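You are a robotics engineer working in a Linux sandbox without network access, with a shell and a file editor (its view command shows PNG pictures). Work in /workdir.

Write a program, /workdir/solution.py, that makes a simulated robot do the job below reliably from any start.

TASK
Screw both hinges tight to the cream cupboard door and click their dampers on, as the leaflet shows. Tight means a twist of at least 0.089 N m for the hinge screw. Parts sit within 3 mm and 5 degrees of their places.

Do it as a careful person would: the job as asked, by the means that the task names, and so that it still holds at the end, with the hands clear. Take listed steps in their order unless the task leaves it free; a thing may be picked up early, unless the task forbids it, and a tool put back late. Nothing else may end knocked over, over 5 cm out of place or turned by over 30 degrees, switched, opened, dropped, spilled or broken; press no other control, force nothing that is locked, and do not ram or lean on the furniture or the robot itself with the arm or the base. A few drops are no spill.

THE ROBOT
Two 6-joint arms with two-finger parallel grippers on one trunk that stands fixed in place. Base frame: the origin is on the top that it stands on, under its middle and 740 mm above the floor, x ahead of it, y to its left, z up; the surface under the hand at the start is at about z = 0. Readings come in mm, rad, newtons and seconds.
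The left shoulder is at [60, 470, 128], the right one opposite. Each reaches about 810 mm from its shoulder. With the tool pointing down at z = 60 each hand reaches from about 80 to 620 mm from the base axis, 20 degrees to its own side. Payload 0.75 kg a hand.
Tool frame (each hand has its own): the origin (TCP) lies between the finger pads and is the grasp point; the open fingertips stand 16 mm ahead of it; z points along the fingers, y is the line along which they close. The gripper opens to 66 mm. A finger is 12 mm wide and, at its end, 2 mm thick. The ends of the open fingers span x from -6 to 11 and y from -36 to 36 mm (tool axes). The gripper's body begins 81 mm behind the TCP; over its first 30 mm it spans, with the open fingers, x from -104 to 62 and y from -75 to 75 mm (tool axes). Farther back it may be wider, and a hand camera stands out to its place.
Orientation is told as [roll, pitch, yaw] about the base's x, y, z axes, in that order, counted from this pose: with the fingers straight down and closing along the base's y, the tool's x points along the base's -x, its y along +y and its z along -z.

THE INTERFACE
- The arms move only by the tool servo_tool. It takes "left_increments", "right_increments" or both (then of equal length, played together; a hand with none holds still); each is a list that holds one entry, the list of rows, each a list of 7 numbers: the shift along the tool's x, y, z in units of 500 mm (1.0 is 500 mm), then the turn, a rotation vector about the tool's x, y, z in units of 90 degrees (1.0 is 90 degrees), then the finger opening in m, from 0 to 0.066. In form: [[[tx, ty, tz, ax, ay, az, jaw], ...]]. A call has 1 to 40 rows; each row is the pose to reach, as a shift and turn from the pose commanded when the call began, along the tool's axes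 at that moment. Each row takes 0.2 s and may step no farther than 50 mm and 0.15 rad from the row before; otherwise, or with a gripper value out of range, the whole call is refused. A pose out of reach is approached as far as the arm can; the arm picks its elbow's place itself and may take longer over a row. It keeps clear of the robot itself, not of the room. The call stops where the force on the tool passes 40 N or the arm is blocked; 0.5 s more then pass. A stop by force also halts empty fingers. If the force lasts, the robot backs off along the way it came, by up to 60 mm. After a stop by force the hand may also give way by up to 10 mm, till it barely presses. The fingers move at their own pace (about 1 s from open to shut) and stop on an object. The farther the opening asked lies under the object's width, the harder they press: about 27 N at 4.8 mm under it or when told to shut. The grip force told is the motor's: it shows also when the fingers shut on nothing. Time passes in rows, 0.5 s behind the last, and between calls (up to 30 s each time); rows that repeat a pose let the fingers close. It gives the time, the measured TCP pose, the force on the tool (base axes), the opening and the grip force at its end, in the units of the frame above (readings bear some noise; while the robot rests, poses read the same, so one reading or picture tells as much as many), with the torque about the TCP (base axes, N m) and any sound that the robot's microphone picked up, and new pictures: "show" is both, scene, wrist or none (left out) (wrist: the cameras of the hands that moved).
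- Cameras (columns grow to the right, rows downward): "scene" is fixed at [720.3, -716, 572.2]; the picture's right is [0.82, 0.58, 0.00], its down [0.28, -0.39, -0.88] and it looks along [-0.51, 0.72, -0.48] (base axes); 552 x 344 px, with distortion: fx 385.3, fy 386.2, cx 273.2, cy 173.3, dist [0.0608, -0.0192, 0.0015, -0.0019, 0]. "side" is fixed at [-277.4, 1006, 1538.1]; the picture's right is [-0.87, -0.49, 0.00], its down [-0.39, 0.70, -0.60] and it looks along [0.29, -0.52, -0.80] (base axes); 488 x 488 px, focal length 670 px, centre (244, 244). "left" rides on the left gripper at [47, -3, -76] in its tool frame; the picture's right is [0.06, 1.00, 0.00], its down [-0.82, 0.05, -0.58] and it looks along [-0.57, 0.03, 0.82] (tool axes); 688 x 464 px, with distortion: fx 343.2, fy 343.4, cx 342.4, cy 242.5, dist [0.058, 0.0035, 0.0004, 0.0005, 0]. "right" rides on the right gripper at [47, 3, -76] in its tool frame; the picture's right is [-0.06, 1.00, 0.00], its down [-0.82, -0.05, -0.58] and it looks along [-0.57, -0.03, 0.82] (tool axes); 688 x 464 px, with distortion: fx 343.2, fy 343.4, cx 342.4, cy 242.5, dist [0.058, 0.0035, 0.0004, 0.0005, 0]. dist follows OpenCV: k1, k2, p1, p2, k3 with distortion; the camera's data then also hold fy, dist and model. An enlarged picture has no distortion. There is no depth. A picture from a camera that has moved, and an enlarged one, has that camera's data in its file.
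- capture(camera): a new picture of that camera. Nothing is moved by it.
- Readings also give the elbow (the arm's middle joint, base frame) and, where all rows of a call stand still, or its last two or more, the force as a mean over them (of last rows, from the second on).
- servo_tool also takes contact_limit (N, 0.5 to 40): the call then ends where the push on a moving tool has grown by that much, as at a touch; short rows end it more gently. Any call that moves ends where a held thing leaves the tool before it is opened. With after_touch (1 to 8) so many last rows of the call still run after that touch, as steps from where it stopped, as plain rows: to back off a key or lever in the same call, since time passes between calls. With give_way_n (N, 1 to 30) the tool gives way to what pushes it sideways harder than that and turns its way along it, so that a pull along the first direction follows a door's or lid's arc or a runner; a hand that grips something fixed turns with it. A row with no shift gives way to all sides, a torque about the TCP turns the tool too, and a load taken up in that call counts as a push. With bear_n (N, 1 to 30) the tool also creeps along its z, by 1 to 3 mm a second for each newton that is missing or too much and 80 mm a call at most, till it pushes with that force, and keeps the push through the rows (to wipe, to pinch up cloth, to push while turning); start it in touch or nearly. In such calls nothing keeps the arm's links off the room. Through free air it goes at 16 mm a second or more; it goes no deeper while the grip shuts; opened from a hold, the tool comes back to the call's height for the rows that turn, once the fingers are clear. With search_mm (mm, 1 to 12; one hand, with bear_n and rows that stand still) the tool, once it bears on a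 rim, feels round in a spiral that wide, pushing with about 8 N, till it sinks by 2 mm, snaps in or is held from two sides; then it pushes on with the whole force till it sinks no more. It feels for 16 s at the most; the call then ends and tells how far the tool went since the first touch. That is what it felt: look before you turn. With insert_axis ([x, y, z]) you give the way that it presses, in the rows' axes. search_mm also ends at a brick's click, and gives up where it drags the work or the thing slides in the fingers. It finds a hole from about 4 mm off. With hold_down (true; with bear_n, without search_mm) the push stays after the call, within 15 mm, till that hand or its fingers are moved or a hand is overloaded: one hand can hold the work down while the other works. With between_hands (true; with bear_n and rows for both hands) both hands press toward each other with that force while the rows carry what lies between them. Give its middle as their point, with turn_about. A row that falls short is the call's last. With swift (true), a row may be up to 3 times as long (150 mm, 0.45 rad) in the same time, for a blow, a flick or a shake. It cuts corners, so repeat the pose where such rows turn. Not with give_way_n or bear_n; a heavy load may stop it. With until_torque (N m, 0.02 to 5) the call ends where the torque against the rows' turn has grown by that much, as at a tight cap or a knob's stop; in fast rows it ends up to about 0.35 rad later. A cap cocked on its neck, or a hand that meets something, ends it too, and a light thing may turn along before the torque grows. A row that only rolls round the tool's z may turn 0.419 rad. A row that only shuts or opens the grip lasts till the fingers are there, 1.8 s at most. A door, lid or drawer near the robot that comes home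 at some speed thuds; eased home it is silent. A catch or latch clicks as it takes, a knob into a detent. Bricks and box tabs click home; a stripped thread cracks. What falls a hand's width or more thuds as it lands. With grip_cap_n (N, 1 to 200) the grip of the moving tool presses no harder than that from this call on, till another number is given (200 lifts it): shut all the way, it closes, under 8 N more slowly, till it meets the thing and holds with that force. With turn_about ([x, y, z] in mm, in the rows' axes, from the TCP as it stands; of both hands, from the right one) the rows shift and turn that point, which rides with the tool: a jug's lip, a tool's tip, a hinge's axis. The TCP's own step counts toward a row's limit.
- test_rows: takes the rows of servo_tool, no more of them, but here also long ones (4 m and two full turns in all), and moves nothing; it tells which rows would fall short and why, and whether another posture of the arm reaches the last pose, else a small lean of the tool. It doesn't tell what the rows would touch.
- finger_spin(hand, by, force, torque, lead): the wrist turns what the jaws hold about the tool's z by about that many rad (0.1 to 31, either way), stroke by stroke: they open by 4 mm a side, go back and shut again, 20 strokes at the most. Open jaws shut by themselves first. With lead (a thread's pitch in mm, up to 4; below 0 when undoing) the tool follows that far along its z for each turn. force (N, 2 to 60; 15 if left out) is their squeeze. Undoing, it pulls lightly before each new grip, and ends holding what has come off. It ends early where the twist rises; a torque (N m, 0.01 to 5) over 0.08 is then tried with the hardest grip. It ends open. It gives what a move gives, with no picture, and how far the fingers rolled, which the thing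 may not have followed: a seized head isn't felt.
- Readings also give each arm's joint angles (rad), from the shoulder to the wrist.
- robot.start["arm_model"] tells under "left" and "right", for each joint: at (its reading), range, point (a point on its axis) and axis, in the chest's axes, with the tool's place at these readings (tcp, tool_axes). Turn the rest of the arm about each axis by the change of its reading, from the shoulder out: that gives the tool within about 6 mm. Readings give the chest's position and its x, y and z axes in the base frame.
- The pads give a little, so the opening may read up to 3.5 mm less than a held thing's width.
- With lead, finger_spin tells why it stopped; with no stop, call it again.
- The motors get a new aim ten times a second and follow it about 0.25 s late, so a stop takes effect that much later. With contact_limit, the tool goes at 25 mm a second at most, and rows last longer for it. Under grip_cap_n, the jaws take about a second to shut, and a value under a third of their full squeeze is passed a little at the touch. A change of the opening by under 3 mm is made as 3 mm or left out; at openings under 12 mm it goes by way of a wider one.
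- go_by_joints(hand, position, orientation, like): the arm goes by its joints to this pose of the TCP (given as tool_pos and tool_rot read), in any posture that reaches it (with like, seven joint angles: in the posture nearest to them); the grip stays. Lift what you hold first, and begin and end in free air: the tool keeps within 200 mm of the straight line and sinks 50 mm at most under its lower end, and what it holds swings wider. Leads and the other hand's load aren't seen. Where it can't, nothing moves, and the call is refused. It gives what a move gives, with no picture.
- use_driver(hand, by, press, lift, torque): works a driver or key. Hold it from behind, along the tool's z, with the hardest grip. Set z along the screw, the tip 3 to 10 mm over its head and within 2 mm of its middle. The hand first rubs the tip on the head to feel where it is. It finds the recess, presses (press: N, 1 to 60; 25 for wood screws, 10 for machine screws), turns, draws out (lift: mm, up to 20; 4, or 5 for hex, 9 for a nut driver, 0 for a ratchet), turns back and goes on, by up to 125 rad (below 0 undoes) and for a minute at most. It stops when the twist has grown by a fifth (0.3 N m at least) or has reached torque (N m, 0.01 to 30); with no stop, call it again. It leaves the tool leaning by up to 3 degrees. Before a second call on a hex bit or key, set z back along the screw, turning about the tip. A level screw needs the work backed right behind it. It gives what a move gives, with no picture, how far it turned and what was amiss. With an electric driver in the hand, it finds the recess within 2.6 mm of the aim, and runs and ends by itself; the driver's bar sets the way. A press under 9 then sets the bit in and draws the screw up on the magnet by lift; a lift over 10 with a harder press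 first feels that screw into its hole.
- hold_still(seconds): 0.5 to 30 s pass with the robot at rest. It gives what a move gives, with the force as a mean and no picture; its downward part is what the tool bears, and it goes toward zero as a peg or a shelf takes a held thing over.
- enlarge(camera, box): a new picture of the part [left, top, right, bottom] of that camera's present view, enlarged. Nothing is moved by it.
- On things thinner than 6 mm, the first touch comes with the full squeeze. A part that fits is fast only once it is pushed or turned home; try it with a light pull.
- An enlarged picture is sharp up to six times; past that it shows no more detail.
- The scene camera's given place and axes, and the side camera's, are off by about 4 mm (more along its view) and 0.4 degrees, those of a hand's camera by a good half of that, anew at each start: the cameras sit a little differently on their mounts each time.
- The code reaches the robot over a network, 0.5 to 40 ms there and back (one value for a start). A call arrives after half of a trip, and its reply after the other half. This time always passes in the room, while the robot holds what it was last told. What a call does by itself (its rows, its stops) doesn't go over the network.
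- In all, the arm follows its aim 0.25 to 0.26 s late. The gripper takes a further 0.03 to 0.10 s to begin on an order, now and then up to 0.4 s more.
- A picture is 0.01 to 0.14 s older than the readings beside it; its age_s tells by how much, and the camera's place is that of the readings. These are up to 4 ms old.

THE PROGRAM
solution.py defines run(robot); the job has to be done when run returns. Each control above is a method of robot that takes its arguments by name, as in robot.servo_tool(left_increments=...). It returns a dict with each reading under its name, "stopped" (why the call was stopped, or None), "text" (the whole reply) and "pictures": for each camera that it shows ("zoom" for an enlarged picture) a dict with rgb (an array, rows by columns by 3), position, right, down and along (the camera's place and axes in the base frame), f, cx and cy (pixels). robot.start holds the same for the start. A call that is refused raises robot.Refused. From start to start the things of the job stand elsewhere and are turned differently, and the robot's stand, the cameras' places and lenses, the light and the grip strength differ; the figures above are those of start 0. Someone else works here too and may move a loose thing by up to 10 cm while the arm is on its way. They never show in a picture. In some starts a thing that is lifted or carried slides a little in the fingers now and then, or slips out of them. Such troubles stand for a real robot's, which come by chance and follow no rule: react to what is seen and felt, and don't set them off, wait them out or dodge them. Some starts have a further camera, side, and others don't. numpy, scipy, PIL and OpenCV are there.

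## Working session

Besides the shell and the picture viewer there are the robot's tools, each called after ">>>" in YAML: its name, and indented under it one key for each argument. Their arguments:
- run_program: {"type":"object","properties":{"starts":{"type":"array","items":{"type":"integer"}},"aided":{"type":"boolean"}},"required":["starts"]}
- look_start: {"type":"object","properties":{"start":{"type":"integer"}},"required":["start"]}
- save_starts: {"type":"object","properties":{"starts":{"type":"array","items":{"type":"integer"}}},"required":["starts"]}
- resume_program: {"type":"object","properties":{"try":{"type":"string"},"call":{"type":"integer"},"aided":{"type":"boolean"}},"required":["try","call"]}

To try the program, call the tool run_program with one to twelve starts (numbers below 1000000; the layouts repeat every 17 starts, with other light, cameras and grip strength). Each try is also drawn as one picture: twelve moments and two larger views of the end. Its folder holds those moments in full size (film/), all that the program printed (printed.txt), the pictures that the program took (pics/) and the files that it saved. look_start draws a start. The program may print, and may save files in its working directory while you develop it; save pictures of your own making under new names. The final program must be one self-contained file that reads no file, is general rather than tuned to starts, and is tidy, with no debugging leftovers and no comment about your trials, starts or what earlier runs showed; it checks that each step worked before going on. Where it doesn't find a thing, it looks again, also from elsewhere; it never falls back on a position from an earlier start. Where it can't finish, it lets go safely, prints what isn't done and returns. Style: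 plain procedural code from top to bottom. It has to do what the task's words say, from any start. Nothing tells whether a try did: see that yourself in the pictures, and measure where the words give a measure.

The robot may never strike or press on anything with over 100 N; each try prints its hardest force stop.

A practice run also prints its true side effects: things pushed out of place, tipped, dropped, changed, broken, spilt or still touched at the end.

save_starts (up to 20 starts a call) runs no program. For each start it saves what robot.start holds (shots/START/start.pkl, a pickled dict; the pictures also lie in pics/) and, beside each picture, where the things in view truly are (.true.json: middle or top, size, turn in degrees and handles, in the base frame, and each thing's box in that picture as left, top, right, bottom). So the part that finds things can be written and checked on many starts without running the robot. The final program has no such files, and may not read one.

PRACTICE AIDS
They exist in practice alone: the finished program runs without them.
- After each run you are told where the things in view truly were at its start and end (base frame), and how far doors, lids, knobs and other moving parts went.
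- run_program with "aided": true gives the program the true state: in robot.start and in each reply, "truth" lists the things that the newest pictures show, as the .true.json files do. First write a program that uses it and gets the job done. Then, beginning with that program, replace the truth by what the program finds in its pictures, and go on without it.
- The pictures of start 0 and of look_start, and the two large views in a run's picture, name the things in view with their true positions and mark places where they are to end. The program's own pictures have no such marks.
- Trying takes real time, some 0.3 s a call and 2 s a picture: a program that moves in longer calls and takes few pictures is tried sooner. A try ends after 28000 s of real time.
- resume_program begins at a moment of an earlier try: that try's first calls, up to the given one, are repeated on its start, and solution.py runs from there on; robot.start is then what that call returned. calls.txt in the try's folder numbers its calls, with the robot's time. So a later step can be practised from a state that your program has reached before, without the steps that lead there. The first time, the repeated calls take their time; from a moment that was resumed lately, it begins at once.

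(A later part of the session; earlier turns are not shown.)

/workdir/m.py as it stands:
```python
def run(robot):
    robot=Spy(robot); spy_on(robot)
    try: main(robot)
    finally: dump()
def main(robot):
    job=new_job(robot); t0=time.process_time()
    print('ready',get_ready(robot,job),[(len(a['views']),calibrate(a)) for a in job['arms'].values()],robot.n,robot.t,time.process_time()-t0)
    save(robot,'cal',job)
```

>>> run_program:
  starts: [0,1,2,4,5,7]
  aided: true

```text
start 0: the program ran to its end; ended at 336 s after 120 calls; force stops 0; side effects: none; picture: runs/039_start0/film.png
truly, at the start (base frame, mm): cup hinge middle [133.0, 316.0, 11.0], turned -147.0 degrees; cup hinge middle [365.0, 456.0, 11.0], turned 85.0 degrees; hinge damper middle [604.0, 325.0, 9.0], turned 45.0 degrees; hinge screw middle [131.0, -233.0, 4.0], turned 65.0 degrees; hinge screw middle [177.0, -354.0, 3.0], turned -100.0 degrees; hinge damper middle [415.0, 317.0, 9.0], turned 52.0 degrees; hinge screw middle [259.0, 43.0, 3.0], turned 24.0 degrees; electric cross screwdriver middle [390.0, -229.0, 159.0], turned -57.0 degrees; way bar (green end pushed in: it drives in; red: o middle [387.0, -231.0, 108.0], slid to 5.0 (shut -5.0, open 5.0); cupboard door middle [430.0, 80.0, 9.0], turned -90.0 degrees; tool block middle [414.0, -264.0, 35.0], turned -58.0 degrees; cross screwdriver middle [437.0, -299.0, 101.0], turned -58.0 degrees; leaflet middle [687.0, 9.0, 133.0], turned -90.0 degrees
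truly, at the end (base frame, mm): cup hinge middle [133.0, 316.0, 11.0], turned -147.0 degrees; cup hinge middle [365.0, 456.0, 11.0], turned 85.0 degrees; hinge damper middle [604.0, 325.0, 9.0], turned 45.0 degrees; hinge screw middle [131.0, -233.0, 4.0], turned 65.0 degrees; hinge screw middle [177.0, -354.0, 3.0], turned -100.0 degrees; hinge damper middle [415.0, 317.0, 9.0], turned 52.0 degrees; cupboard door middle [430.0, 80.0, 9.0], turned -90.0 degrees; leaflet middle [687.0, 9.0, 133.0], turned -90.0 degrees; electric cross screwdriver middle [390.0, -229.0, 159.0], turned -57.0 degrees; way bar (green end pushed in: it drives in; red: o middle [387.0, -231.0, 108.0], slid to 5.0 (shut -5.0, open 5.0); electric cross screwdriver shaft middle [391.0, -229.0, 55.0], turned to 0.0 degrees (shut 0.0, open 360.0); cross screwdriver middle [437.0, -299.0, 101.0], turned -58.0 degrees; tool block middle [414.0, -264.0, 35.0], turned -58.0 degrees
truly, parts that move: way bar (green end pushed in: it drives in; red: o slides from -5 (shut) to 5 (open) mm: 5 at the start, 5 to 5 on the way, 5 at the end; electric cross screwdriver shaft turns from 0 (shut) to 360 (open) degrees: 0 at the start, 0 to 0 on the way, 0 at the end
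ready True [(15, np.float64(1.1230076755332927)), (15, np.float64(0.5710297285625654))] 120 336.3 13.908872918
saved cal call 120 t 336.3

start 1: the program ran to its end; ended at 299 s after 113 calls; force stops 0; side effects: none; picture: runs/039_start1/film.png
truly, at the start (base frame, mm): cup hinge middle [264.0, 358.0, 15.0], turned -117.0 degrees; cup hinge middle [152.0, -45.0, 11.0], turned -5.0 degrees; hinge damper middle [560.0, 271.0, 9.0], turned 54.0 degrees; hinge screw middle [192.0, -305.0, 3.0], turned -22.0 degrees; hinge screw middle [318.0, -244.0, 3.0], turned 6.0 degrees; hinge damper middle [388.0, 436.0, 9.0], turned -35.0 degrees; hinge screw middle [207.0, -244.0, 3.0], turned -126.0 degrees; hinge screw middle [137.0, -145.0, 3.0], turned -65.0 degrees; electric cross screwdriver middle [386.0, -332.0, 159.0], turned -96.0 degrees; way bar (green end pushed in: it drives in; red: o middle [382.0, -332.0, 108.0], slid to 5.0 (shut -5.0, open 5.0); electric cross screwdriver shaft middle [387.0, -333.0, 55.0], turned to 0.0 degrees (shut 0.0, open 360.0); cupboard door middle [430.0, -20.0, 9.0], turned -90.0 degrees; cross screwdriver middle [379.0, -416.0, 101.0], turned -96.0 degrees; tool block middle [383.0, -375.0, 35.0], turned -96.0 degrees; leaflet middle [701.0, -7.0, 133.0], turned -90.0 degrees
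truly, at the end (base frame, mm): cup hinge middle [264.0, 358.0, 15.0], turned -117.0 degrees; cup hinge middle [152.0, -45.0, 11.0], turned -5.0 degrees; hinge damper middle [560.0, 271.0, 9.0], turned 54.0 degrees; hinge screw middle [192.0, -305.0, 3.0], turned -22.0 degrees; hinge screw middle [318.0, -244.0, 3.0], turned 6.0 degrees; hinge damper middle [388.0, 436.0, 9.0], turned -35.0 degrees; hinge screw middle [207.0, -244.0, 3.0], turned -126.0 degrees; hinge screw middle [137.0, -145.0, 3.0], turned -65.0 degrees; cross screwdriver middle [379.0, -416.0, 101.0], turned -96.0 degrees; electric cross screwdriver middle [386.0, -332.0, 159.0], turned -96.0 degrees; cupboard door middle [430.0, -20.0, 9.0], turned -90.0 degrees; way bar (green end pushed in: it drives in; red: o middle [382.0, -332.0, 108.0], slid to 5.0 (shut -5.0, open 5.0); electric cross screwdriver shaft middle [387.0, -333.0, 55.0], turned to 0.0 degrees (shut 0.0, open 360.0); tool block middle [383.0, -375.0, 35.0], turned -96.0 degrees
truly, parts that move: way bar (green end pushed in: it drives in; red: o slides from -5 (shut) to 5 (open) mm: 5 at the start, 5 to 5 on the way, 5 at the end; electric cross screwdriver shaft turns from 0 (shut) to 360 (open) degrees: 0 at the start, 0 to 0 on the way, 0 at the end
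ready True [(15, np.float64(1.0274595869276468)), (15, np.float64(0.6263806176911563))] 113 299.0 13.365911045999999
saved cal call 113 t 299.0

start 2: the program ran to its end; ended at 324 s after 119 calls; force stops 0; side effects: none; picture: runs/039_start2/film.png
truly, at the start (base frame, mm): cup hinge middle [214.0, 290.0, 15.0], turned 109.0 degrees; cup hinge middle [443.0, 388.0, 11.0], turned 108.0 degrees; hinge damper middle [408.0, 202.0, 9.0], turned -174.0 degrees; hinge screw middle [188.0, -405.0, 3.0], turned -177.0 degrees; hinge damper middle [186.0, 37.0, 9.0], turned -37.0 degrees; hinge screw middle [412.0, -506.0, 3.0], turned 8.0 degrees; electric cross screwdriver middle [421.0, -286.0, 159.0], turned -101.0 degrees; way bar (green end pushed in: it drives in; red: o middle [417.0, -285.0, 108.0], slid to 5.0 (shut -5.0, open 5.0); cross screwdriver middle [407.0, -369.0, 101.0], turned -101.0 degrees; electric cross screwdriver shaft middle [422.0, -286.0, 55.0], turned to 0.0 degrees (shut 0.0, open 360.0); tool block middle [415.0, -328.0, 35.0], turned -101.0 degrees; cupboard door middle [430.0, -20.0, 9.0], turned -90.0 degrees; leaflet middle [689.0, 12.0, 133.0], turned -89.0 degrees
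truly, at the end (base frame, mm): cup hinge middle [214.0, 290.0, 15.0], turned 109.0 degrees; cup hinge middle [443.0, 388.0, 11.0], turned 108.0 degrees; hinge damper middle [408.0, 202.0, 9.0], turned -174.0 degrees; hinge screw middle [259.0, -32.0, 3.0], turned -72.0 degrees; hinge screw middle [188.0, -405.0, 3.0], turned -177.0 degrees; hinge damper middle [186.0, 37.0, 9.0], turned -37.0 degrees; hinge screw middle [412.0, -506.0, 3.0], turned 8.0 degrees; hinge screw middle [142.0, -121.0, 3.0], turned -92.0 degrees; cupboard door middle [430.0, -20.0, 9.0], turned -90.0 degrees; cross screwdriver middle [407.0, -369.0, 101.0], turned -101.0 degrees; electric cross screwdriver middle [421.0, -286.0, 159.0], turned -101.0 degrees; way bar (green end pushed in: it drives in; red: o middle [417.0, -285.0, 108.0], slid to 5.0 (shut -5.0, open 5.0); electric cross screwdriver shaft middle [422.0, -286.0, 55.0], turned to 0.0 degrees (shut 0.0, open 360.0); tool block middle [415.0, -328.0, 35.0], turned -101.0 degrees; leaflet middle [689.0, 12.0, 133.0], turned -89.0 degrees
truly, parts that move: way bar (green end pushed in: it drives in; red: o slides from -5 (shut) to 5 (open) mm: 5 at the start, 5 to 5 on the way, 5 at the end; electric cross screwdriver shaft turns from 0 (shut) to 360 (open) degrees: 0 at the start, 0 to 0 on the way, 0 at the end
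ready True [(15, np.float64(0.7011085841240452)), (15, np.float64(0.5595801104019424))] 119 323.5 13.252933594
saved cal call 119 t 323.5

start 4: the program ran to its end; ended at 275 s after 109 calls; force stops 0; side effects: none; picture: runs/039_start4/film.png
truly, at the start (base frame, mm): cup hinge middle [333.0, 342.0, 11.0], turned 69.0 degrees; cup hinge middle [261.0, 223.0, 15.0], turned 72.0 degrees; hinge damper middle [503.0, 262.0, 9.0], turned -50.0 degrees; hinge damper middle [393.0, 233.0, 9.0], turned -41.0 degrees; hinge screw middle [156.0, -214.0, 3.0], turned -104.0 degrees; cupboard door middle [430.0, -20.0, 9.0], turned -90.0 degrees; electric cross screwdriver middle [390.0, -324.0, 159.0], turned -54.0 degrees; way bar (green end pushed in: it drives in; red: o middle [386.0, -327.0, 108.0], slid to 5.0 (shut -5.0, open 5.0); electric cross screwdriver shaft middle [390.0, -324.0, 55.0], turned to 0.0 degrees (shut 0.0, open 360.0); cross screwdriver middle [440.0, -392.0, 101.0], turned -54.0 degrees; tool block middle [416.0, -359.0, 35.0], turned -54.0 degrees; leaflet middle [692.0, -52.0, 133.0], turned -90.0 degrees
truly, at the end (base frame, mm): cup hinge middle [333.0, 342.0, 11.0], turned 69.0 degrees; cup hinge middle [261.0, 223.0, 15.0], turned 72.0 degrees; hinge damper middle [503.0, 262.0, 9.0], turned -50.0 degrees; hinge damper middle [393.0, 233.0, 9.0], turned -41.0 degrees; hinge screw middle [276.0, -57.0, 3.0], turned 156.0 degrees; hinge screw middle [156.0, -214.0, 3.0], turned -104.0 degrees; cupboard door middle [430.0, -20.0, 9.0], turned -90.0 degrees; way bar (green end pushed in: it drives in; red: o middle [386.0, -327.0, 108.0], slid to 5.0 (shut -5.0, open 5.0); electric cross screwdriver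 shaft middle [390.0, -324.0, 55.0], turned to 0.0 degrees (shut 0.0, open 360.0); electric cross screwdriver middle [390.0, -324.0, 159.0], turned -54.0 degrees; cross screwdriver middle [440.0, -392.0, 101.0], turned -54.0 degrees; tool block middle [416.0, -359.0, 35.0], turned -54.0 degrees; leaflet middle [692.0, -52.0, 133.0], turned -90.0 degrees
truly, parts that move: way bar (green end pushed in: it drives in; red: o slides from -5 (shut) to 5 (open) mm: 5 at the start, 5 to 5 on the way, 5 at the end; electric cross screwdriver shaft turns from 0 (shut) to 360 (open) degrees: 0 at the start, 0 to 0 on the way, 0 at the end
ready True [(15, np.float64(0.5826123739905701)), (15, np.float64(0.6578943570434983))] 109 274.8 12.904343962999999
saved cal call 109 t 274.8

start 5: the program ran to its end; ended at 329 s after 120 calls; force stops 0; side effects: none; picture: runs/039_start5/film.png
truly, at the start (base frame, mm): cup hinge middle [213.0, 296.0, 11.0], turned 169.0 degrees; cup hinge middle [134.0, 137.0, 11.0], turned 73.0 degrees; hinge damper middle [425.0, 251.0, 9.0], turned 12.0 degrees; hinge screw middle [196.0, -422.0, 3.0], turned -104.0 degrees; hinge damper middle [524.0, 212.0, 9.0], turned -145.0 degrees; hinge screw middle [270.0, -429.0, 3.0], turned -54.0 degrees; electric cross screwdriver middle [396.0, -319.0, 159.0], turned -82.0 degrees; way bar (green end pushed in: it drives in; red: o middle [392.0, -320.0, 108.0], slid to 5.0 (shut -5.0, open 5.0); cupboard door middle [430.0, -20.0, 9.0], turned -90.0 degrees; electric cross screwdriver shaft middle [397.0, -319.0, 55.0], turned to 0.0 degrees (shut 0.0, open 360.0); cross screwdriver middle [409.0, -402.0, 101.0], turned -82.0 degrees; tool block middle [403.0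, -361.0, 35.0], turned -82.0 degrees; leaflet middle [689.0, -42.0, 133.0], turned -90.0 degrees
truly, at the end (base frame, mm): cup hinge middle [213.0, 296.0, 11.0], turned 169.0 degrees; cup hinge middle [134.0, 137.0, 11.0], turned 73.0 degrees; hinge damper middle [425.0, 251.0, 9.0], turned 12.0 degrees; hinge screw middle [196.0, -422.0, 3.0], turned -104.0 degrees; hinge screw middle [134.0, -54.0, 3.0], turned -157.0 degrees; hinge damper middle [524.0, 212.0, 9.0], turned -145.0 degrees; hinge screw middle [270.0, -429.0, 3.0], turned -54.0 degrees; electric cross screwdriver middle [396.0, -319.0, 159.0], turned -82.0 degrees; cross screwdriver middle [409.0, -402.0, 101.0], turned -82.0 degrees; way bar (green end pushed in: it drives in; red: o middle [392.0, -320.0, 108.0], slid to 5.0 (shut -5.0, open 5.0); electric cross screwdriver shaft middle [397.0, -319.0, 55.0], turned to 0.0 degrees (shut 0.0, open 360.0); tool block middle [403.0, -361.0, 35.0], turned -82.0 degrees; cupboard door middle [430.0, -20.0, 9.0], turned -90.0 degrees
truly, parts that move: way bar (green end pushed in: it drives in; red: o slides from -5 (shut) to 5 (open) mm: 5 at the start, 5 to 5 on the way, 5 at the end; electric cross screwdriver shaft turns from 0 (shut) to 360 (open) degrees: 0 at the start, 0 to 0 on the way, 0 at the end
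ready True [(15, np.float64(1.129167805915266)), (15, np.float64(0.5679636613051101))] 120 328.7 15.032272454
saved cal call 120 t 328.7

start 7: the program ran to its end; ended at 311 s after 118 calls; force stops 0; side effects: none; picture: runs/039_start7/film.png
truly, at the start (base frame, mm): cup hinge middle [402.0, 313.0, 11.0], turned 87.0 degrees; cup hinge middle [231.0, 185.0, 11.0], turned 29.0 degrees; hinge damper middle [620.0, 364.0, 9.0], turned 138.0 degrees; hinge screw middle [415.0, -276.0, 3.0], turned -28.0 degrees; hinge damper middle [551.0, 219.0, 9.0], turned -26.0 degrees; hinge screw middle [182.0, -92.0, 3.0], turned -19.0 degrees; hinge screw middle [123.0, -162.0, 3.0], turned -157.0 degrees; cupboard door middle [430.0, -20.0, 9.0], turned -90.0 degrees; electric cross screwdriver middle [504.0, -284.0, 159.0], turned -91.0 degrees; way bar (green end pushed in: it drives in; red: o middle [499.0, -285.0, 108.0], slid to 5.0 (shut -5.0, open 5.0); electric cross screwdriver shaft middle [505.0, -285.0, 55.0], turned to 0.0 degrees (shut 0.0, open 360.0); cross screwdriver middle [504.0, -369.0, 101.0], turned -91.0 degrees; tool block middle [504.0, -327.0, 35.0], turned -91.0 degrees; leaflet middle [696.0, -16.0, 133.0], turned -89.0 degrees
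truly, at the end (base frame, mm): cup hinge middle [402.0, 313.0, 11.0], turned 87.0 degrees; cup hinge middle [231.0, 185.0, 11.0], turned 29.0 degrees; hinge damper middle [620.0, 364.0, 9.0], turned 138.0 degrees; hinge screw middle [177.0, 36.0, 3.0], turned 163.0 degrees; hinge screw middle [415.0, -276.0, 3.0], turned -28.0 degrees; hinge damper middle [551.0, 219.0, 9.0], turned -26.0 degrees; hinge screw middle [182.0, -92.0, 3.0], turned -19.0 degrees; hinge screw middle [123.0, -162.0, 3.0], turned -157.0 degrees; cupboard door middle [430.0, -20.0, 9.0], turned -90.0 degrees; cross screwdriver middle [504.0, -369.0, 101.0], turned -91.0 degrees; electric cross screwdriver middle [504.0, -284.0, 159.0], turned -91.0 degrees; way bar (green end pushed in: it drives in; red: o middle [499.0, -285.0, 108.0], slid to 5.0 (shut -5.0, open 5.0); tool block middle [504.0, -327.0, 35.0], turned -91.0 degrees; electric cross screwdriver shaft middle [505.0, -285.0, 55.0], turned to 0.0 degrees (shut 0.0, open 360.0)
truly, parts that move: way bar (green end pushed in: it drives in; red: o slides from -5 (shut) to 5 (open) mm: 5 at the start, 5 to 5 on the way, 5 at the end; electric cross screwdriver shaft turns from 0 (shut) to 360 (open) degrees: 0 at the start, 0 to 0 on the way, 0 at the end
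ready True [(15, np.float64(0.5495419901695668)), (15, np.float64(0.6209215833658037))] 118 311.4 12.651415494
saved cal call 118 t 311.4
```

```bash
cd /workdir && ls && wc -l src/* dev.py m.py viz.py && cat build.sh && cat src/a_geometry.py src/b_motion.py
```

```text
H.pkl
H2.pkl
an.py
an2.py
an3.py
build.sh
dev.py
fits.pkl
lib.py
lib0.py
lib1.py
lst.py
m.py
mont.py
pics
plot.py
runs
shots
show.py
solution.py
src
src_old1
start0
t.py
t2.py
v
vis1.py
viz.py
  167 src/a_geometry.py
  171 src/b_motion.py
  248 src/c_door.py
  231 src/d_parts.py
  151 src/e_room.py
  199 src/f_survey.py
   37 dev.py
    8 m.py
   32 viz.py
 1244 total
cd /workdir; cat src/[a-y]_*.py dev.py m.py > solution.py; cat src/[a-y]_*.py dev.py > lib.py; python3 -c "import solution"
"""Fits two cup hinges to the cupboard door, screws them tight and clicks their dampers on.

Lengths are in mm and angles in rad. Poses are 4 x 4 matrices in the work frame: its origin
lies on the table under the middle of the door, x points away from the robot and z up.
"""
import itertools

import cv2
import numpy as np
from scipy import ndimage
from scipy.optimize import least_squares
from scipy.spatial.distance import cdist
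from scipy.spatial.transform import Rotation

# ---------------------------------------------------------------- geometry

UP = np.array([0.0, 0.0, 1.0])
DOWN = np.diag([-1.0, 1.0, -1.0])
inverse = np.linalg.inv
norm = np.linalg.norm


def turn(vector):
    return cv2.Rodrigues(np.array(vector, float))[0]


def turn_vector(rotation):
    return Rotation.from_matrix(rotation).as_rotvec()


def about_y(angle):
    c, s = np.cos(angle), np.sin(angle)
    return np.array([[c, 0, s], [0, 1, 0], [-s, 0, c]])


def about_z(angle):
    c, s = np.cos(angle), np.sin(angle)
    return np.array([[c, -s, 0], [s, c, 0], [0, 0, 1]])


def pose(position=(0, 0, 0), rotation=np.eye(3)):
    matrix = np.eye(4)
    matrix[:3, :3] = rotation
    matrix[:3, 3] = position
    return matrix


def apply(frame, points):
    return np.asarray(points, float) @ frame[:3, :3].T + frame[:3, 3]


def shifted(frame, shift):
    return pose(frame[:3, 3] + shift, frame[:3, :3])


def nudged(frame, change):
    """The frame moved by a shift and turned by a rotation vector about its own origin."""
    return pose(frame[:3, 3] + change[:3], turn(change[3:]) @ frame[:3, :3])


def gap(goal, frame):
    """The change that nudges the frame onto the goal."""
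    return np.r_[goal[:3, 3] - frame[:3, 3], turn_vector(goal[:3, :3] @ frame[:3, :3].T)]


def wrap(angle):
    return (angle + np.pi) % (2 * np.pi) - np.pi


def heading(vector):
    return np.arctan2(vector[1], vector[0])


def level(angle):
    return np.array([np.cos(angle), np.sin(angle), 0.0])


def attitude(yaw, pitch=0.0, roll=0.0):
    """A tool rotation. At a positive pitch the fingers point back, toward the hand camera's side."""
    return about_z(yaw) @ about_y(pitch) @ turn([roll, 0, 0]) @ DOWN


def grid(xs, ys, zs):
    return np.stack(np.meshgrid(xs, ys, zs, indexing='ij'), -1).reshape(-1, 3).astype(float)


# ---------------------------------------------------------------- the arms' kinematics

SHOULDER = {'left': np.array([60.0, 470.0, 128.0]), 'right': np.array([60.0, -470.0, 128.0])}
UPPER_ARM = np.array([59.5, 0.0, 300.0])
FOREARM = 300.0
HAND = 199.8
LOWEST = np.array([-3.05, -1.81, 0.42, -3.05, -1.83, -3.05])
HIGHEST = np.array([3.05, 1.22, 3.1, 3.05, 2.19, 3.05])
MOUNT = {'left': pose([47, -2.8, -75.7], turn([-0.48984, -0.4622, 1.4595])),
         'right': pose([47, 2.8, -75.7], turn([-0.46875, -0.4986, 1.5743]))}


def chain(side, q):
    """Elbow, wrist, tool pose and joint axes in the base frame, as the motors read them."""
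    waist = about_z(q[0])
    forearm = waist @ about_y(q[1] + q[2])
    rolled = forearm @ about_z(q[3])
    hand = rolled @ about_y(q[4]) @ about_z(q[5])
    elbow = SHOULDER[side] + waist @ about_y(q[1]) @ UPPER_ARM
    wrist = elbow + FOREARM * forearm[:, 2]
    axes = np.array([UP, waist[:, 1], waist[:, 1], forearm[:, 2], rolled[:, 1], hand[:, 2]])
    return elbow, wrist, pose(wrist + HAND * hand[:, 2], hand), axes


def forward(side, q):
    return chain(side, q)[2]


def backward(side, tool, bent=1):
    """The elbow-up joint angles for a tool pose, with the wrist bent down (1) or up (-1).

    Beyond reach the arm comes out straight.
    """
    reach = tool[:3, 3] - HAND * tool[:3, 2] - SHOULDER[side]
    upper, span = norm(UPPER_ARM), norm(reach)
    kink = np.arctan2(UPPER_ARM[0], UPPER_ARM[2])
    bend = np.arccos(np.clip((span ** 2 - upper ** 2 - FOREARM ** 2) / (2 * upper * FOREARM), -1, 1))
    lift = np.arctan2(norm(reach[:2]), reach[2]) - np.arctan2(FOREARM * np.sin(bend), upper + FOREARM * np.cos(bend))
    rest = (about_z(heading(reach)) @ about_y(lift + bend)).T @ tool[:3, :3]
    return np.array([heading(reach), lift - kink, bend + kink, heading(bent * rest[:, 2]),
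                     bent * np.arccos(np.clip(rest[2, 2], -1, 1)), np.arctan2(bent * rest[2, 1], -bent * rest[2, 0])])


def loads(side, q):
    """The torque of the arm's own weight on each joint, roughly, in N m."""
    elbow, wrist, tool, axes = chain(side, q)
    masses = np.array([1.0, 0.9, 0.8])
    centres = np.array([(SHOULDER[side] + elbow) / 2, (elbow + wrist) / 2, apply(tool, [-10, 0, 80 - HAND])])
    pivots = np.array([SHOULDER[side], SHOULDER[side], elbow, wrist, wrist, wrist])
    carried = np.array([[1, 1, 1], [1, 1, 1], [0, 1, 1], [0, 0, 1], [0, 0, 1], [0, 0, 1]]) * masses
    levers = carried @ centres - carried.sum(1)[:, None] * pivots
    return 9.81e-3 * (axes[:, 1] * levers[:, 0] - axes[:, 0] * levers[:, 1])


def true_joints(arm, q):
    return q + arm['offset'] + arm['flex'] * loads(arm['side'], q)


def tool_at(arm, q):
    """Where the tool truly is when the motors read q."""
    return arm['base'] @ forward(arm['side'], true_joints(arm, q))


def joints_for(arm, tool):
    """What the motors read when the tool truly is at this pose."""
    q = backward(arm['side'], inverse(arm['base']) @ tool, arm['bent']) - arm['offset']
    return q - arm['flex'] * loads(arm['side'], q)


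def within_range(q, margin=0.05):
    return bool(np.all(q > LOWEST + margin) and np.all(q < HIGHEST - margin) and abs(q[4]) > 0.2 + margin)


def tool_now(arm):
    return tool_at(arm, arm['q'])


def camera_now(arm):
    return tool_now(arm) @ arm['mount']


# ---------------------------------------------------------------- moving an arm

SAG = np.array([0, -1.2, -9.5, 0, 0, 0]) * 1e-3
SAG_PER_LOAD = np.array([0, -2.6, 0, -17, -8, 0]) * 1e-3
FRICTION = np.array([4.5, 4.1, 7.0, 1.5, 1.0, 4.0]) * 1e-3
FRICTION_PER_LOAD = np.array([0, 1.13, 0, 0, 0, 0]) * 1e-3
COMPLIANCE = np.array([13.2, 3.0, 4.0, 13.6, 6.5, 80.0]) * 1e-3      # rad for each N m
STEP = np.array([1.6, 1.6, 2.5, 0.4, 0.4, 2.5]) * 1e-3      # the least that a joint can be moved by


def new_arm(side, reply):
    arm = dict(side=side, base=np.eye(4), offset=np.zeros(6), flex=np.zeros(6), mount=MOUNT[side],
               drag=np.zeros((2, 6)), jaw=66.0, load=None, weight=0.0, heard='', synced=False,
               views=[], creams=[], fit=np.zeros(24))
    take_readings(arm, reply)
    arm['aim'] = arm['q'] + lag(arm, arm['q'], np.zeros(6))
    return arm


def take_readings(arm, reply):
    side = arm['side']
    rotation = Rotation.from_euler('xyz', reply[side + '_tool_rot']).as_matrix() @ DOWN
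    arm['bent'] = 1 if reply[side + '_joint angles'][5] >= 0 else -1
    arm['q'] = backward(side, pose(reply[side + '_tool_pos'], rotation), arm['bent'])
    arm['width'] = float(reply[side + '_grip_width'])
    arm['heard'] += str(reply.get('heard', ''))
    arm['reply'] = reply


def lag(arm, q, way):
    """How far the aim has to lead each joint that moves this way (-1, 0 or 1) against sag and friction."""
    weight = loads(arm['side'], q)
    learned = (arm['drag'][0] * (1 - way) + arm['drag'][1] * (1 + way)) / 2
    return (SAG + SAG_PER_LOAD * weight + (FRICTION + FRICTION_PER_LOAD * abs(weight)) * way + learned
            + strain(arm, q, UP * arm['weight']))


def strain(arm, q, force, point=(0, 0, 0)):
    """How far the aim has to lead the joints for a point of the tool to push with this force."""
    elbow, wrist, tool, axes = chain(arm['side'], q)
    levers = apply(tool, point) - np.array([SHOULDER[arm['side']]] * 2 + [elbow] + [wrist] * 3)
    return COMPLIANCE * (axes * np.cross(levers / 1000, force)).sum(1)


def synchronise(robot, arm):
    """Gives the motors a known aim again after a call that changed it. For free air only."""
    aim = arm['q'] + lag(arm, arm['q'], np.zeros(6))
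    tool = forward(arm['side'], aim)
    angles = Rotation.from_matrix(tool[:3, :3] @ DOWN).as_euler('xyz')
    try:
        reply = robot.go_by_joints(hand=arm['side'], position=tool[:3, 3].tolist(), orientation=angles.tolist(),
                                   like=list(arm['reply'][arm['side'] + '_joint angles']))
    except robot.Refused:
        return
    take_readings(arm, reply)
    arm['aim'], arm['synced'] = aim, not reply['stopped']


def lose_aim(arm):
    arm['aim'], arm['synced'] = arm['q'] + lag(arm, arm['q'], np.zeros(6)), False


def play(robot, arm, aims):
    """Sends the motors through these aims, one a row. False if the arm was stopped on its way."""
    side, steps, last = arm['side'], [], arm['aim']
    for aim in aims:
        change = gap(forward(side, aim), forward(side, last))
        count = int(max(norm(change[:3]) / 42, norm(change[3:]) / 0.13, abs(aim - last).max() / 0.13)) + 1
        steps += [last + (aim - last) * (i + 1) / count for i in range(count)]
        last = aim
    while steps:
        origin, rows = inverse(forward(side, arm['aim'])), []
        while steps and len(rows) < 40 and (not rows or norm(rows[-1][3:6]) < 1.6):
            arm['aim'] = steps.pop(0)
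            row = origin @ forward(side, arm['aim'])
            rows.append(np.r_[row[:3, 3] / 500, turn_vector(row[:3, :3]) / (np.pi / 2), arm['jaw'] / 1000].tolist())
        reply = robot.servo_tool(**{side + '_increments': [rows]})
        take_readings(arm, reply)
        if reply['stopped'] or any('out of reach' in key for key in reply):
            lose_aim(arm)
            return False
    return True


def leads(arm, start, path):
    """The aims that take the joints from start through a list of readings, ahead by their lag."""
    aims, way, last = [], np.zeros(6), start
    for i, q in enumerate(path):
        ahead = path[min(i + 1, len(path) - 1)] - last
        moving = abs(ahead) > STEP
        way, last = np.where(moving, np.sign(ahead), way), np.where(moving, q, last)
        aims.append(q + lag(arm, q, way))
    return aims


def eased(count):
    """Fractions of a way that starts briskly and ends gently."""
    t = np.arange(1, count + 1) / count
    return 1 - (1 - t) ** 2 * (1 + t)


def swing(robot, arm, stops):
    """Turns the joints evenly through a list of readings, and learns their lag at its end anew."""
    path, last = [], arm['q']
    for q in stops:
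        change = q - last
        length = norm(gap(forward(arm['side'], q), forward(arm['side'], last))[:3])
        path += [last + change * t for t in eased(int(max(abs(change).max() / 0.1, length / 32)) + 2)]
        last = q
    if not play(robot, arm, leads(arm, arm['q'], path)):
        return False
    miss = np.clip(last - arm['q'], -0.008, 0.008) * (abs(change) > 0.04)
    arm['drag'] += miss * np.array([np.where(change < 0, 0.4, 0.15), np.where(change > 0, 0.4, 0.15)])
    return True


def slide(robot, arm, goal, speed=12.0):
    """Moves the tool along a straight line, by about speed mm a row."""
    here = tool_now(arm)
    change = gap(goal, here)
    count = int(max(norm(change[:3]), norm(change[3:]) * 200) / speed) + 2
    path = [joints_for(arm, nudged(here, change * t)) for t in eased(count)]
    return all(within_range(q, 0.0) for q in path) and play(robot, arm, leads(arm, arm['q'], path))


def rise(robot, arm, height, speed=12.0):
    return slide(robot, arm, shifted(tool_now(arm), UP * height), speed)


def stroke(robot, arm, end, depth=0.0):
    """Rises, swings a little aside and comes straight down to a pose, and then on by a depth."""
    aside, height = np.cross(UP, level(arm['q'][0])), tool_now(arm)[2, 3] - end[2, 3]
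    way = [(up, off) for up, off in ((3, 0), (10, 0), (16, 3)) if up > height]
    way += [(20, 7), (20, 3.5), (18, 0), (13.5, 0), (9, 0), (4.5, 0)]
    way += [(-down, 0) for down in np.linspace(0, depth, int(np.ceil(depth / 3)) + 1)]
    path = [joints_for(arm, shifted(end, UP * up + aside * off)) for up, off in way]
    return all(within_range(q, 0.0) for q in path) and play(robot, arm, leads(arm, arm['q'], path))


def hover(robot, arm, goal, point, tolerance):
    """Comes down on the goal again and again till a point of the tool is right over its place.

    The joints stick and slip on short ways, but end alike after like strokes. Gives the pose to stroke to, or None.
    """
    correction, hub = np.zeros(6), pose(point)
    for attempt in range(6):
        end = nudged(goal @ hub, correction) @ inverse(hub)
        if not stroke(robot, arm, end):
            return None
        miss = gap(goal @ hub, tool_now(arm) @ hub)
        if norm(miss[:2]) < tolerance * (1 + 0.15 * attempt) and abs(miss[2]) < 2 * tolerance + 0.5:
            return end
        correction += miss * (0.8, 0.5, 0.4, 0.3, 0.3, 0.3)[attempt]
    return nudged(goal @ hub, correction) @ inverse(hub)


def relax(robot, arm):
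    """Stops pressing, and stays in place."""
    return play(robot, arm, [arm['q'] + lag(arm, arm['q'], np.zeros(6))] * 2)


def set_jaw(robot, arm, width):
    """Opens or shuts the fingers and waits till they rest."""
    arm['jaw'] = float(width)
    for _ in range(4):
        before = arm['width']
        play(robot, arm, [arm['aim']] * 3)
        if abs(arm['width'] - width) < 1.0 or abs(arm['width'] - before) < 0.4:
            break
```

```bash
cd /workdir && cat src/c_door.py
```

```text
# ---------------------------------------------------------------- pictures


def project(picture, points, camera=None):
    camera = picture['pose'] if camera is None else camera
    local = (np.asarray(points, float) - camera[:3, 3]) @ camera[:3, :3]
    depth = np.maximum(local[..., 2], 1e-3)
    x, y = local[..., 0] / depth, local[..., 1] / depth
    if 'dist' in picture:
        k1, k2, p1, p2, k3 = picture['dist']
        r2 = np.minimum(x * x + y * y, 4)
        scale = 1 + r2 * (k1 + r2 * (k2 + r2 * k3))
        x, y = x * scale + 2 * p1 * x * y + p2 * (r2 + 2 * x * x), y * scale + p1 * (r2 + 2 * y * y) + 2 * p2 * x * y
    return np.stack([picture['f'] * x + picture['cx'], picture.get('fy', picture['f']) * y + picture['cy']], -1)


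def rays(picture, pixels):
    matrix = np.array([[picture['f'], 0, picture['cx']], [0, picture.get('fy', picture['f']), picture['cy']], [0, 0, 1]])
    flat = cv2.undistortPoints(np.array(pixels, float).reshape(-1, 1, 2), matrix,
                               np.array(picture.get('dist', np.zeros(5)), float)).reshape(-1, 2)
    return np.c_[flat, np.ones(len(flat))] @ picture['pose'][:3, :3].T


def on_plane(picture, pixels, height):
    eye, ways = picture['pose'][:3, 3], rays(picture, pixels)
    return eye + ways * ((height - eye[2]) / np.minimum(ways[:, 2], -0.05))[:, None]


def sample(image, pixels):
    """The image's values at these pixels, and zero outside of it."""
    flat = np.clip(pixels, -9, 9999).astype(np.float32).reshape(-1, 2)
    block = np.vstack([flat, np.zeros((-len(flat) % 512, 2), np.float32)]).reshape(-1, 512, 2)
    values = cv2.remap(image, block, None, cv2.INTER_LINEAR)
    return values.reshape((-1,) + image.shape[2:])[:len(flat)].reshape(pixels.shape[:-1] + image.shape[2:])


def blurred(image, sigma):
    return cv2.GaussianBlur(np.asarray(image, np.float32), (0, 0), sigma)


def finger_points(width, sign):
    """Corners of one finger in the tool frame."""
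    sections = [(16, -2.6, 6.9, 1.8), (-10, -7, 12, 9), (-45, -16, 20, 24), (-81, -20, 20, 26)]
    return np.array([[x, sign * (width / 2 + y), z] for z, x0, x1, thick in sections
                     for x in (x0, x1) for y in (0, thick)], float)


def dress(picture, arm):
    """Adds the camera's true pose, and a mask of what the hand's own fingers leave free."""
    picture = dict(picture, pose=camera_now(arm))
    free = np.ones(picture['rgb'].shape[:2], np.uint8)
    for sign in (-1, 1):
        corners = project(picture, finger_points(arm['width'], sign)[:12], arm['mount'])
        cv2.fillConvexPoly(free, cv2.convexHull(np.clip(corners, -9999, 9999).astype(np.int32)), 0)
    picture['free'] = cv2.erode(free, np.ones((9, 9), np.uint8), borderValue=0).astype(np.float32)
    return picture


def look(robot, arm):
    return dress(robot.capture(camera=arm['side'])['pictures'][arm['side']], arm)


def zoom(robot, arm, centre, radius):
    """An enlarged picture of the ball round a point, or None if that is out of view."""
    lens, camera = robot.start['pictures'][arm['side']], camera_now(arm)
    middle = project(lens, centre, camera)
    half = max(39.0, lens['f'] * radius / max((centre - camera[:3, 3]) @ camera[:3, 2], 30))
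    size = np.array(lens['rgb'].shape[1::-1])
    if np.any(middle < 0) or np.any(middle > size):
        return None
    half = np.minimum([1.48 * half, half], size / 2)
    middle = np.clip(middle, half, size - half)
    box = np.r_[middle - half, middle + half].round().astype(int).tolist()
    return dress(robot.enlarge(camera=arm['side'], box=box)['pictures']['zoom'], arm)


# ---------------------------------------------------------------- the door, and calibration on it

DOOR_HALF = np.array([123.0, 173.0])
DOOR_TOP = 18.0
BORES = np.array([[-100.5, 100.0, DOOR_TOP], [-100.5, -100.0, DOOR_TOP]])
BORE_RADIUS = 17.4
SCREW_PLACES = np.array([[6.0, 24.0, 0.0], [6.0, -24.0, 0.0]])       # from the middle of a cup
PILOTS = (BORES[:, None] + SCREW_PLACES).reshape(-1, 3)
CALIBRATION_SPREAD = np.r_[[0.04] * 6, [0.001, 0.002, 0.003, 0.02, 0.02, 0.02],
                           [3, 3, 5, 0.005, 0.005, 0.005], [60, 60, 5, 0.008, 0.008, 0.05]]


def ring(centre, radius, count):
    angles = np.arange(count) * 2 * np.pi / count
    outward = np.c_[np.cos(angles), np.sin(angles), np.zeros(count)]
    return np.asarray(centre, float) + radius * outward, outward


def outline(corners, height, spacing):
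    """Points along a counter-clockwise polygon, with their outward normals."""
    points, normals = [], []
    for a, b in zip(np.array(corners, float), np.roll(corners, -1, 0)):
        count = max(1, int(round(norm(b - a) / spacing)))
        for t in (np.arange(count) + 0.5) / count:
            points.append([*(a + (b - a) * t), height])
            normals.append(np.array([b[1] - a[1], a[0] - b[0], 0]) / norm(b - a))
    return np.array(points), np.array(normals)


def rectangle(x0, x1, y0, y1):
    return [(x0, y0), (x1, y0), (x1, y1), (x0, y1)]


def door_edges():
    """Points on the rim of the door's top face, with normals that point away from the cream."""
    parts = [outline(rectangle(-DOOR_HALF[0], DOOR_HALF[0], -DOOR_HALF[1], DOOR_HALF[1]), DOOR_TOP, 6.5)]
    for bore in BORES:
        points, outward = ring(bore, BORE_RADIUS, 28)
        parts.append((points, -outward))
    return np.vstack([p for p, _ in parts]), np.vstack([n for _, n in parts])


def edge_normals(picture, points, normals, tangents, camera=None):
    """The pixels of edge points and the edges' normals in the picture."""
    pixels = project(picture, points, camera)
    along = project(picture, points + 0.3 * tangents, camera) - pixels
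    across = np.stack([along[..., 1], -along[..., 0]], -1) / (norm(along, axis=-1)[..., None] + 1e-9)
    side = ((project(picture, points + 0.3 * normals, camera) - pixels) * across).sum(-1)
    return pixels, across * np.where(side < 0, -1, 1)[..., None]


def peaks(strength, offsets):
    """For each row the offset of its highest value, finer than the sampling, and that value."""
    best = np.clip(strength.argmax(1), 1, len(offsets) - 2)
    a, b, c = (strength[np.arange(len(best)), best + k] for k in (-1, 0, 1))
    fine = np.clip(0.5 * (a - c) / np.minimum(a - 2 * b + c, -1e-6), -1, 1)
    return offsets[best] + fine * (offsets[1] - offsets[0]), b


def find_pilots(picture, camera, green, cream):
    """Which pilot holes show as dark dots near their expected pixels, and where."""
    found, pixels = [], []
    for i, expected in enumerate(project(picture, PILOTS, camera)):
        radius = picture['f'] * 2.3 / max((PILOTS[i] - camera[:3, 3]) @ camera[:3, 2], 30)
        half = int(2 * radius + 7)
        x, y = expected.round().astype(int) - half
        patch = green[max(y, 0):max(y + 2 * half + 1, 0), max(x, 0):max(x + 2 * half + 1, 0)]
        if patch.shape != (2 * half + 1, 2 * half + 1):
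            continue
        labels, count = ndimage.label(patch < 0.8 * cream)
        for label in range(1, count + 1):
            dot = labels == label
            if dot.sum() != dot[1:-1, 1:-1].sum() or dot.sum() > 12 * radius ** 2 + 20:
                continue
            dot = ndimage.binary_dilation(dot, iterations=2)
            around = np.median(patch[ndimage.binary_dilation(dot) & ~dot])
            weights = np.clip(around - patch, 0, 0.5 * around) * dot + 1e-9
            centre = np.array(ndimage.center_of_mass(weights))[::-1] + (x, y)
            if norm(centre - expected) < 4:
                found.append(i)
                pixels.append(centre)
    return found, np.array(pixels).reshape(-1, 2)


def swing_onto_door(picture, green, cream, points, normals):
    """Turns the camera till the door's rim lies between cream and table."""
    rgb, camera = picture['rgb'].astype(np.float32), picture['pose']
    red = (rgb[..., 0] > 1.2 * rgb[..., 2]) & (green < 0.8 * cream)
    for width, step, count in ((7.5, 0.044, 3), (3.75, 0.017, 2)):
        inner, outer = blurred(green > 0.85 * cream, width / 3), blurred(red, width / 3)
        span = np.arange(-count, count + 1) * step
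        cameras = [camera @ pose(rotation=turn(v)) for v in grid(span, span, span)]
        camera = max(cameras, key=lambda c: (sample(inner, project(picture, points - normals * width, c))
                                             * sample(outer, project(picture, points + normals * width, c))).sum())
    return camera


def locate_camera(picture, rough):
    """The camera's pose from the door's rim, bores and pilot holes, with its weights; None if it is unsure."""
    green, camera = blurred(picture['rgb'][..., 1], 0.7), picture['pose']
    points, normals = door_edges()
    tangents = np.cross(normals, UP)
    face = project(picture, grid(np.linspace(-80, 100, 8), np.linspace(-150, 150, 8), [DOOR_TOP]))
    face = face[sample(picture['free'], face) > 0.5]
    if len(face) < 6:
        return None
    cream = np.percentile(sample(green, face), 80)
    if rough:
        camera = swing_onto_door(picture, green, cream, points, normals)
    for reach in (16, 12, 8, 5, 3, 2)[0 if rough else 2:]:
        pixels, across = edge_normals(picture, points, normals, tangents, camera)
        offsets = np.arange(-reach - 3, reach + 3.01, 0.5)
        profile = sample(green, pixels[:, None] + offsets[:, None] * across[:, None])
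        inside = np.c_[np.repeat(profile[:, :1], 3, 1), profile[:, :-7]] > 0.8 * cream
        drop = (profile[:, :-4] - profile[:, 4:]) * inside * (1 - 0.3 * abs(offsets[2:-2]) / (reach + 3))
        offset, strength = peaks(drop, offsets[2:-2])
        seen = pixels + offset[:, None] * across
        beyond = sample(picture['rgb'], seen + 3 * across).astype(float)
        good = ((strength > 0.08 * cream) & (abs(offset) < reach) & (sample(picture['free'], seen) > 0.9)
                & (beyond[:, 0] > 1.15 * beyond[:, 2]))
        if good.sum() < 40:
            return None
        pilots, dots = find_pilots(picture, camera, green, cream) if reach < 6 else ([], np.zeros((0, 2)))

        def errors(change):
            moved = nudged(camera, change * [1, 1, 1, 0.01, 0.01, 0.01])
            return np.r_[((project(picture, points[good], moved) - seen[good]) * across[good]).sum(1),
                         2 * (project(picture, PILOTS[pilots], moved) - dots).ravel(), 0.003 * change]

        fit = least_squares(errors, np.zeros(6), loss='cauchy', f_scale=reach / 5, max_nfev=12)
        camera = nudged(camera, fit.x * [1, 1, 1, 0.01, 0.01, 0.01])
    if np.median(abs(fit.fun)) > 0.35:
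        return None
    information = fit.jac.T @ fit.jac / 0.4 ** 2
    spread = np.linalg.inv(information) + np.diag([0.1, 0.1, 0.1, 0.06, 0.06, 0.06]) ** 2
    return camera, np.linalg.cholesky(np.linalg.inv(spread)).T * [1, 1, 1, 100, 100, 100]


def set_calibration(arm, fit):
    values = fit * CALIBRATION_SPREAD
    arm.update(fit=fit, offset=values[:6], flex=values[6:12],
               mount=MOUNT[arm['side']] @ pose(values[12:15], turn(values[15:18])),
               base=pose(values[18:21], turn(values[21:24])) @ arm['first base'])


def calibrate(arm):
    """Fits joint offsets, flex, camera mount and the arm's place to all its views of the door."""
    def errors(fit):
        set_calibration(arm, fit)
        return np.concatenate([fit] + [weights @ gap(tool_at(arm, q) @ arm['mount'], camera)
                                       for q, camera, weights in arm['views']])

    fit = least_squares(errors, arm['fit'], loss='soft_l1', f_scale=2.0, max_nfev=10, ftol=1e-3)
    set_calibration(arm, fit.x)
    return np.median(abs(fit.fun[24:]))


def find_door(picture):
    """The door's rough pose, from the largest cream patch of about its size; None without one."""
    cells = grid(np.arange(200, 680, 3), np.arange(-400, 400, 3), [DOOR_TOP]).reshape(160, -1, 3)
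    pixels = project(picture, cells)
    rgb = sample(picture['rgb'], pixels).astype(np.float32)
    bright = np.percentile(rgb[..., 1][rgb[..., 1] > 0], 93)
    cream = (rgb[..., 1] > 0.75 * bright) & (rgb[..., 1] > 0.88 * rgb[..., 0]) & (rgb[..., 2] < 0.97 * rgb[..., 1])
    hidden = sample(picture['free'], pixels) < 0.5
    votes = np.where(hidden, 0, np.where(cream, 1, -1)).astype(np.float32)
    size = (2 * DOOR_HALF[::-1] / 3).astype(int)
    score = cv2.blur(votes, tuple(size), borderType=cv2.BORDER_CONSTANT)
    best = np.unravel_index(score.argmax(), score.shape)
    return pose(cells[best] * [1, 1, 0]) if score.max() > 0.25 else None
```

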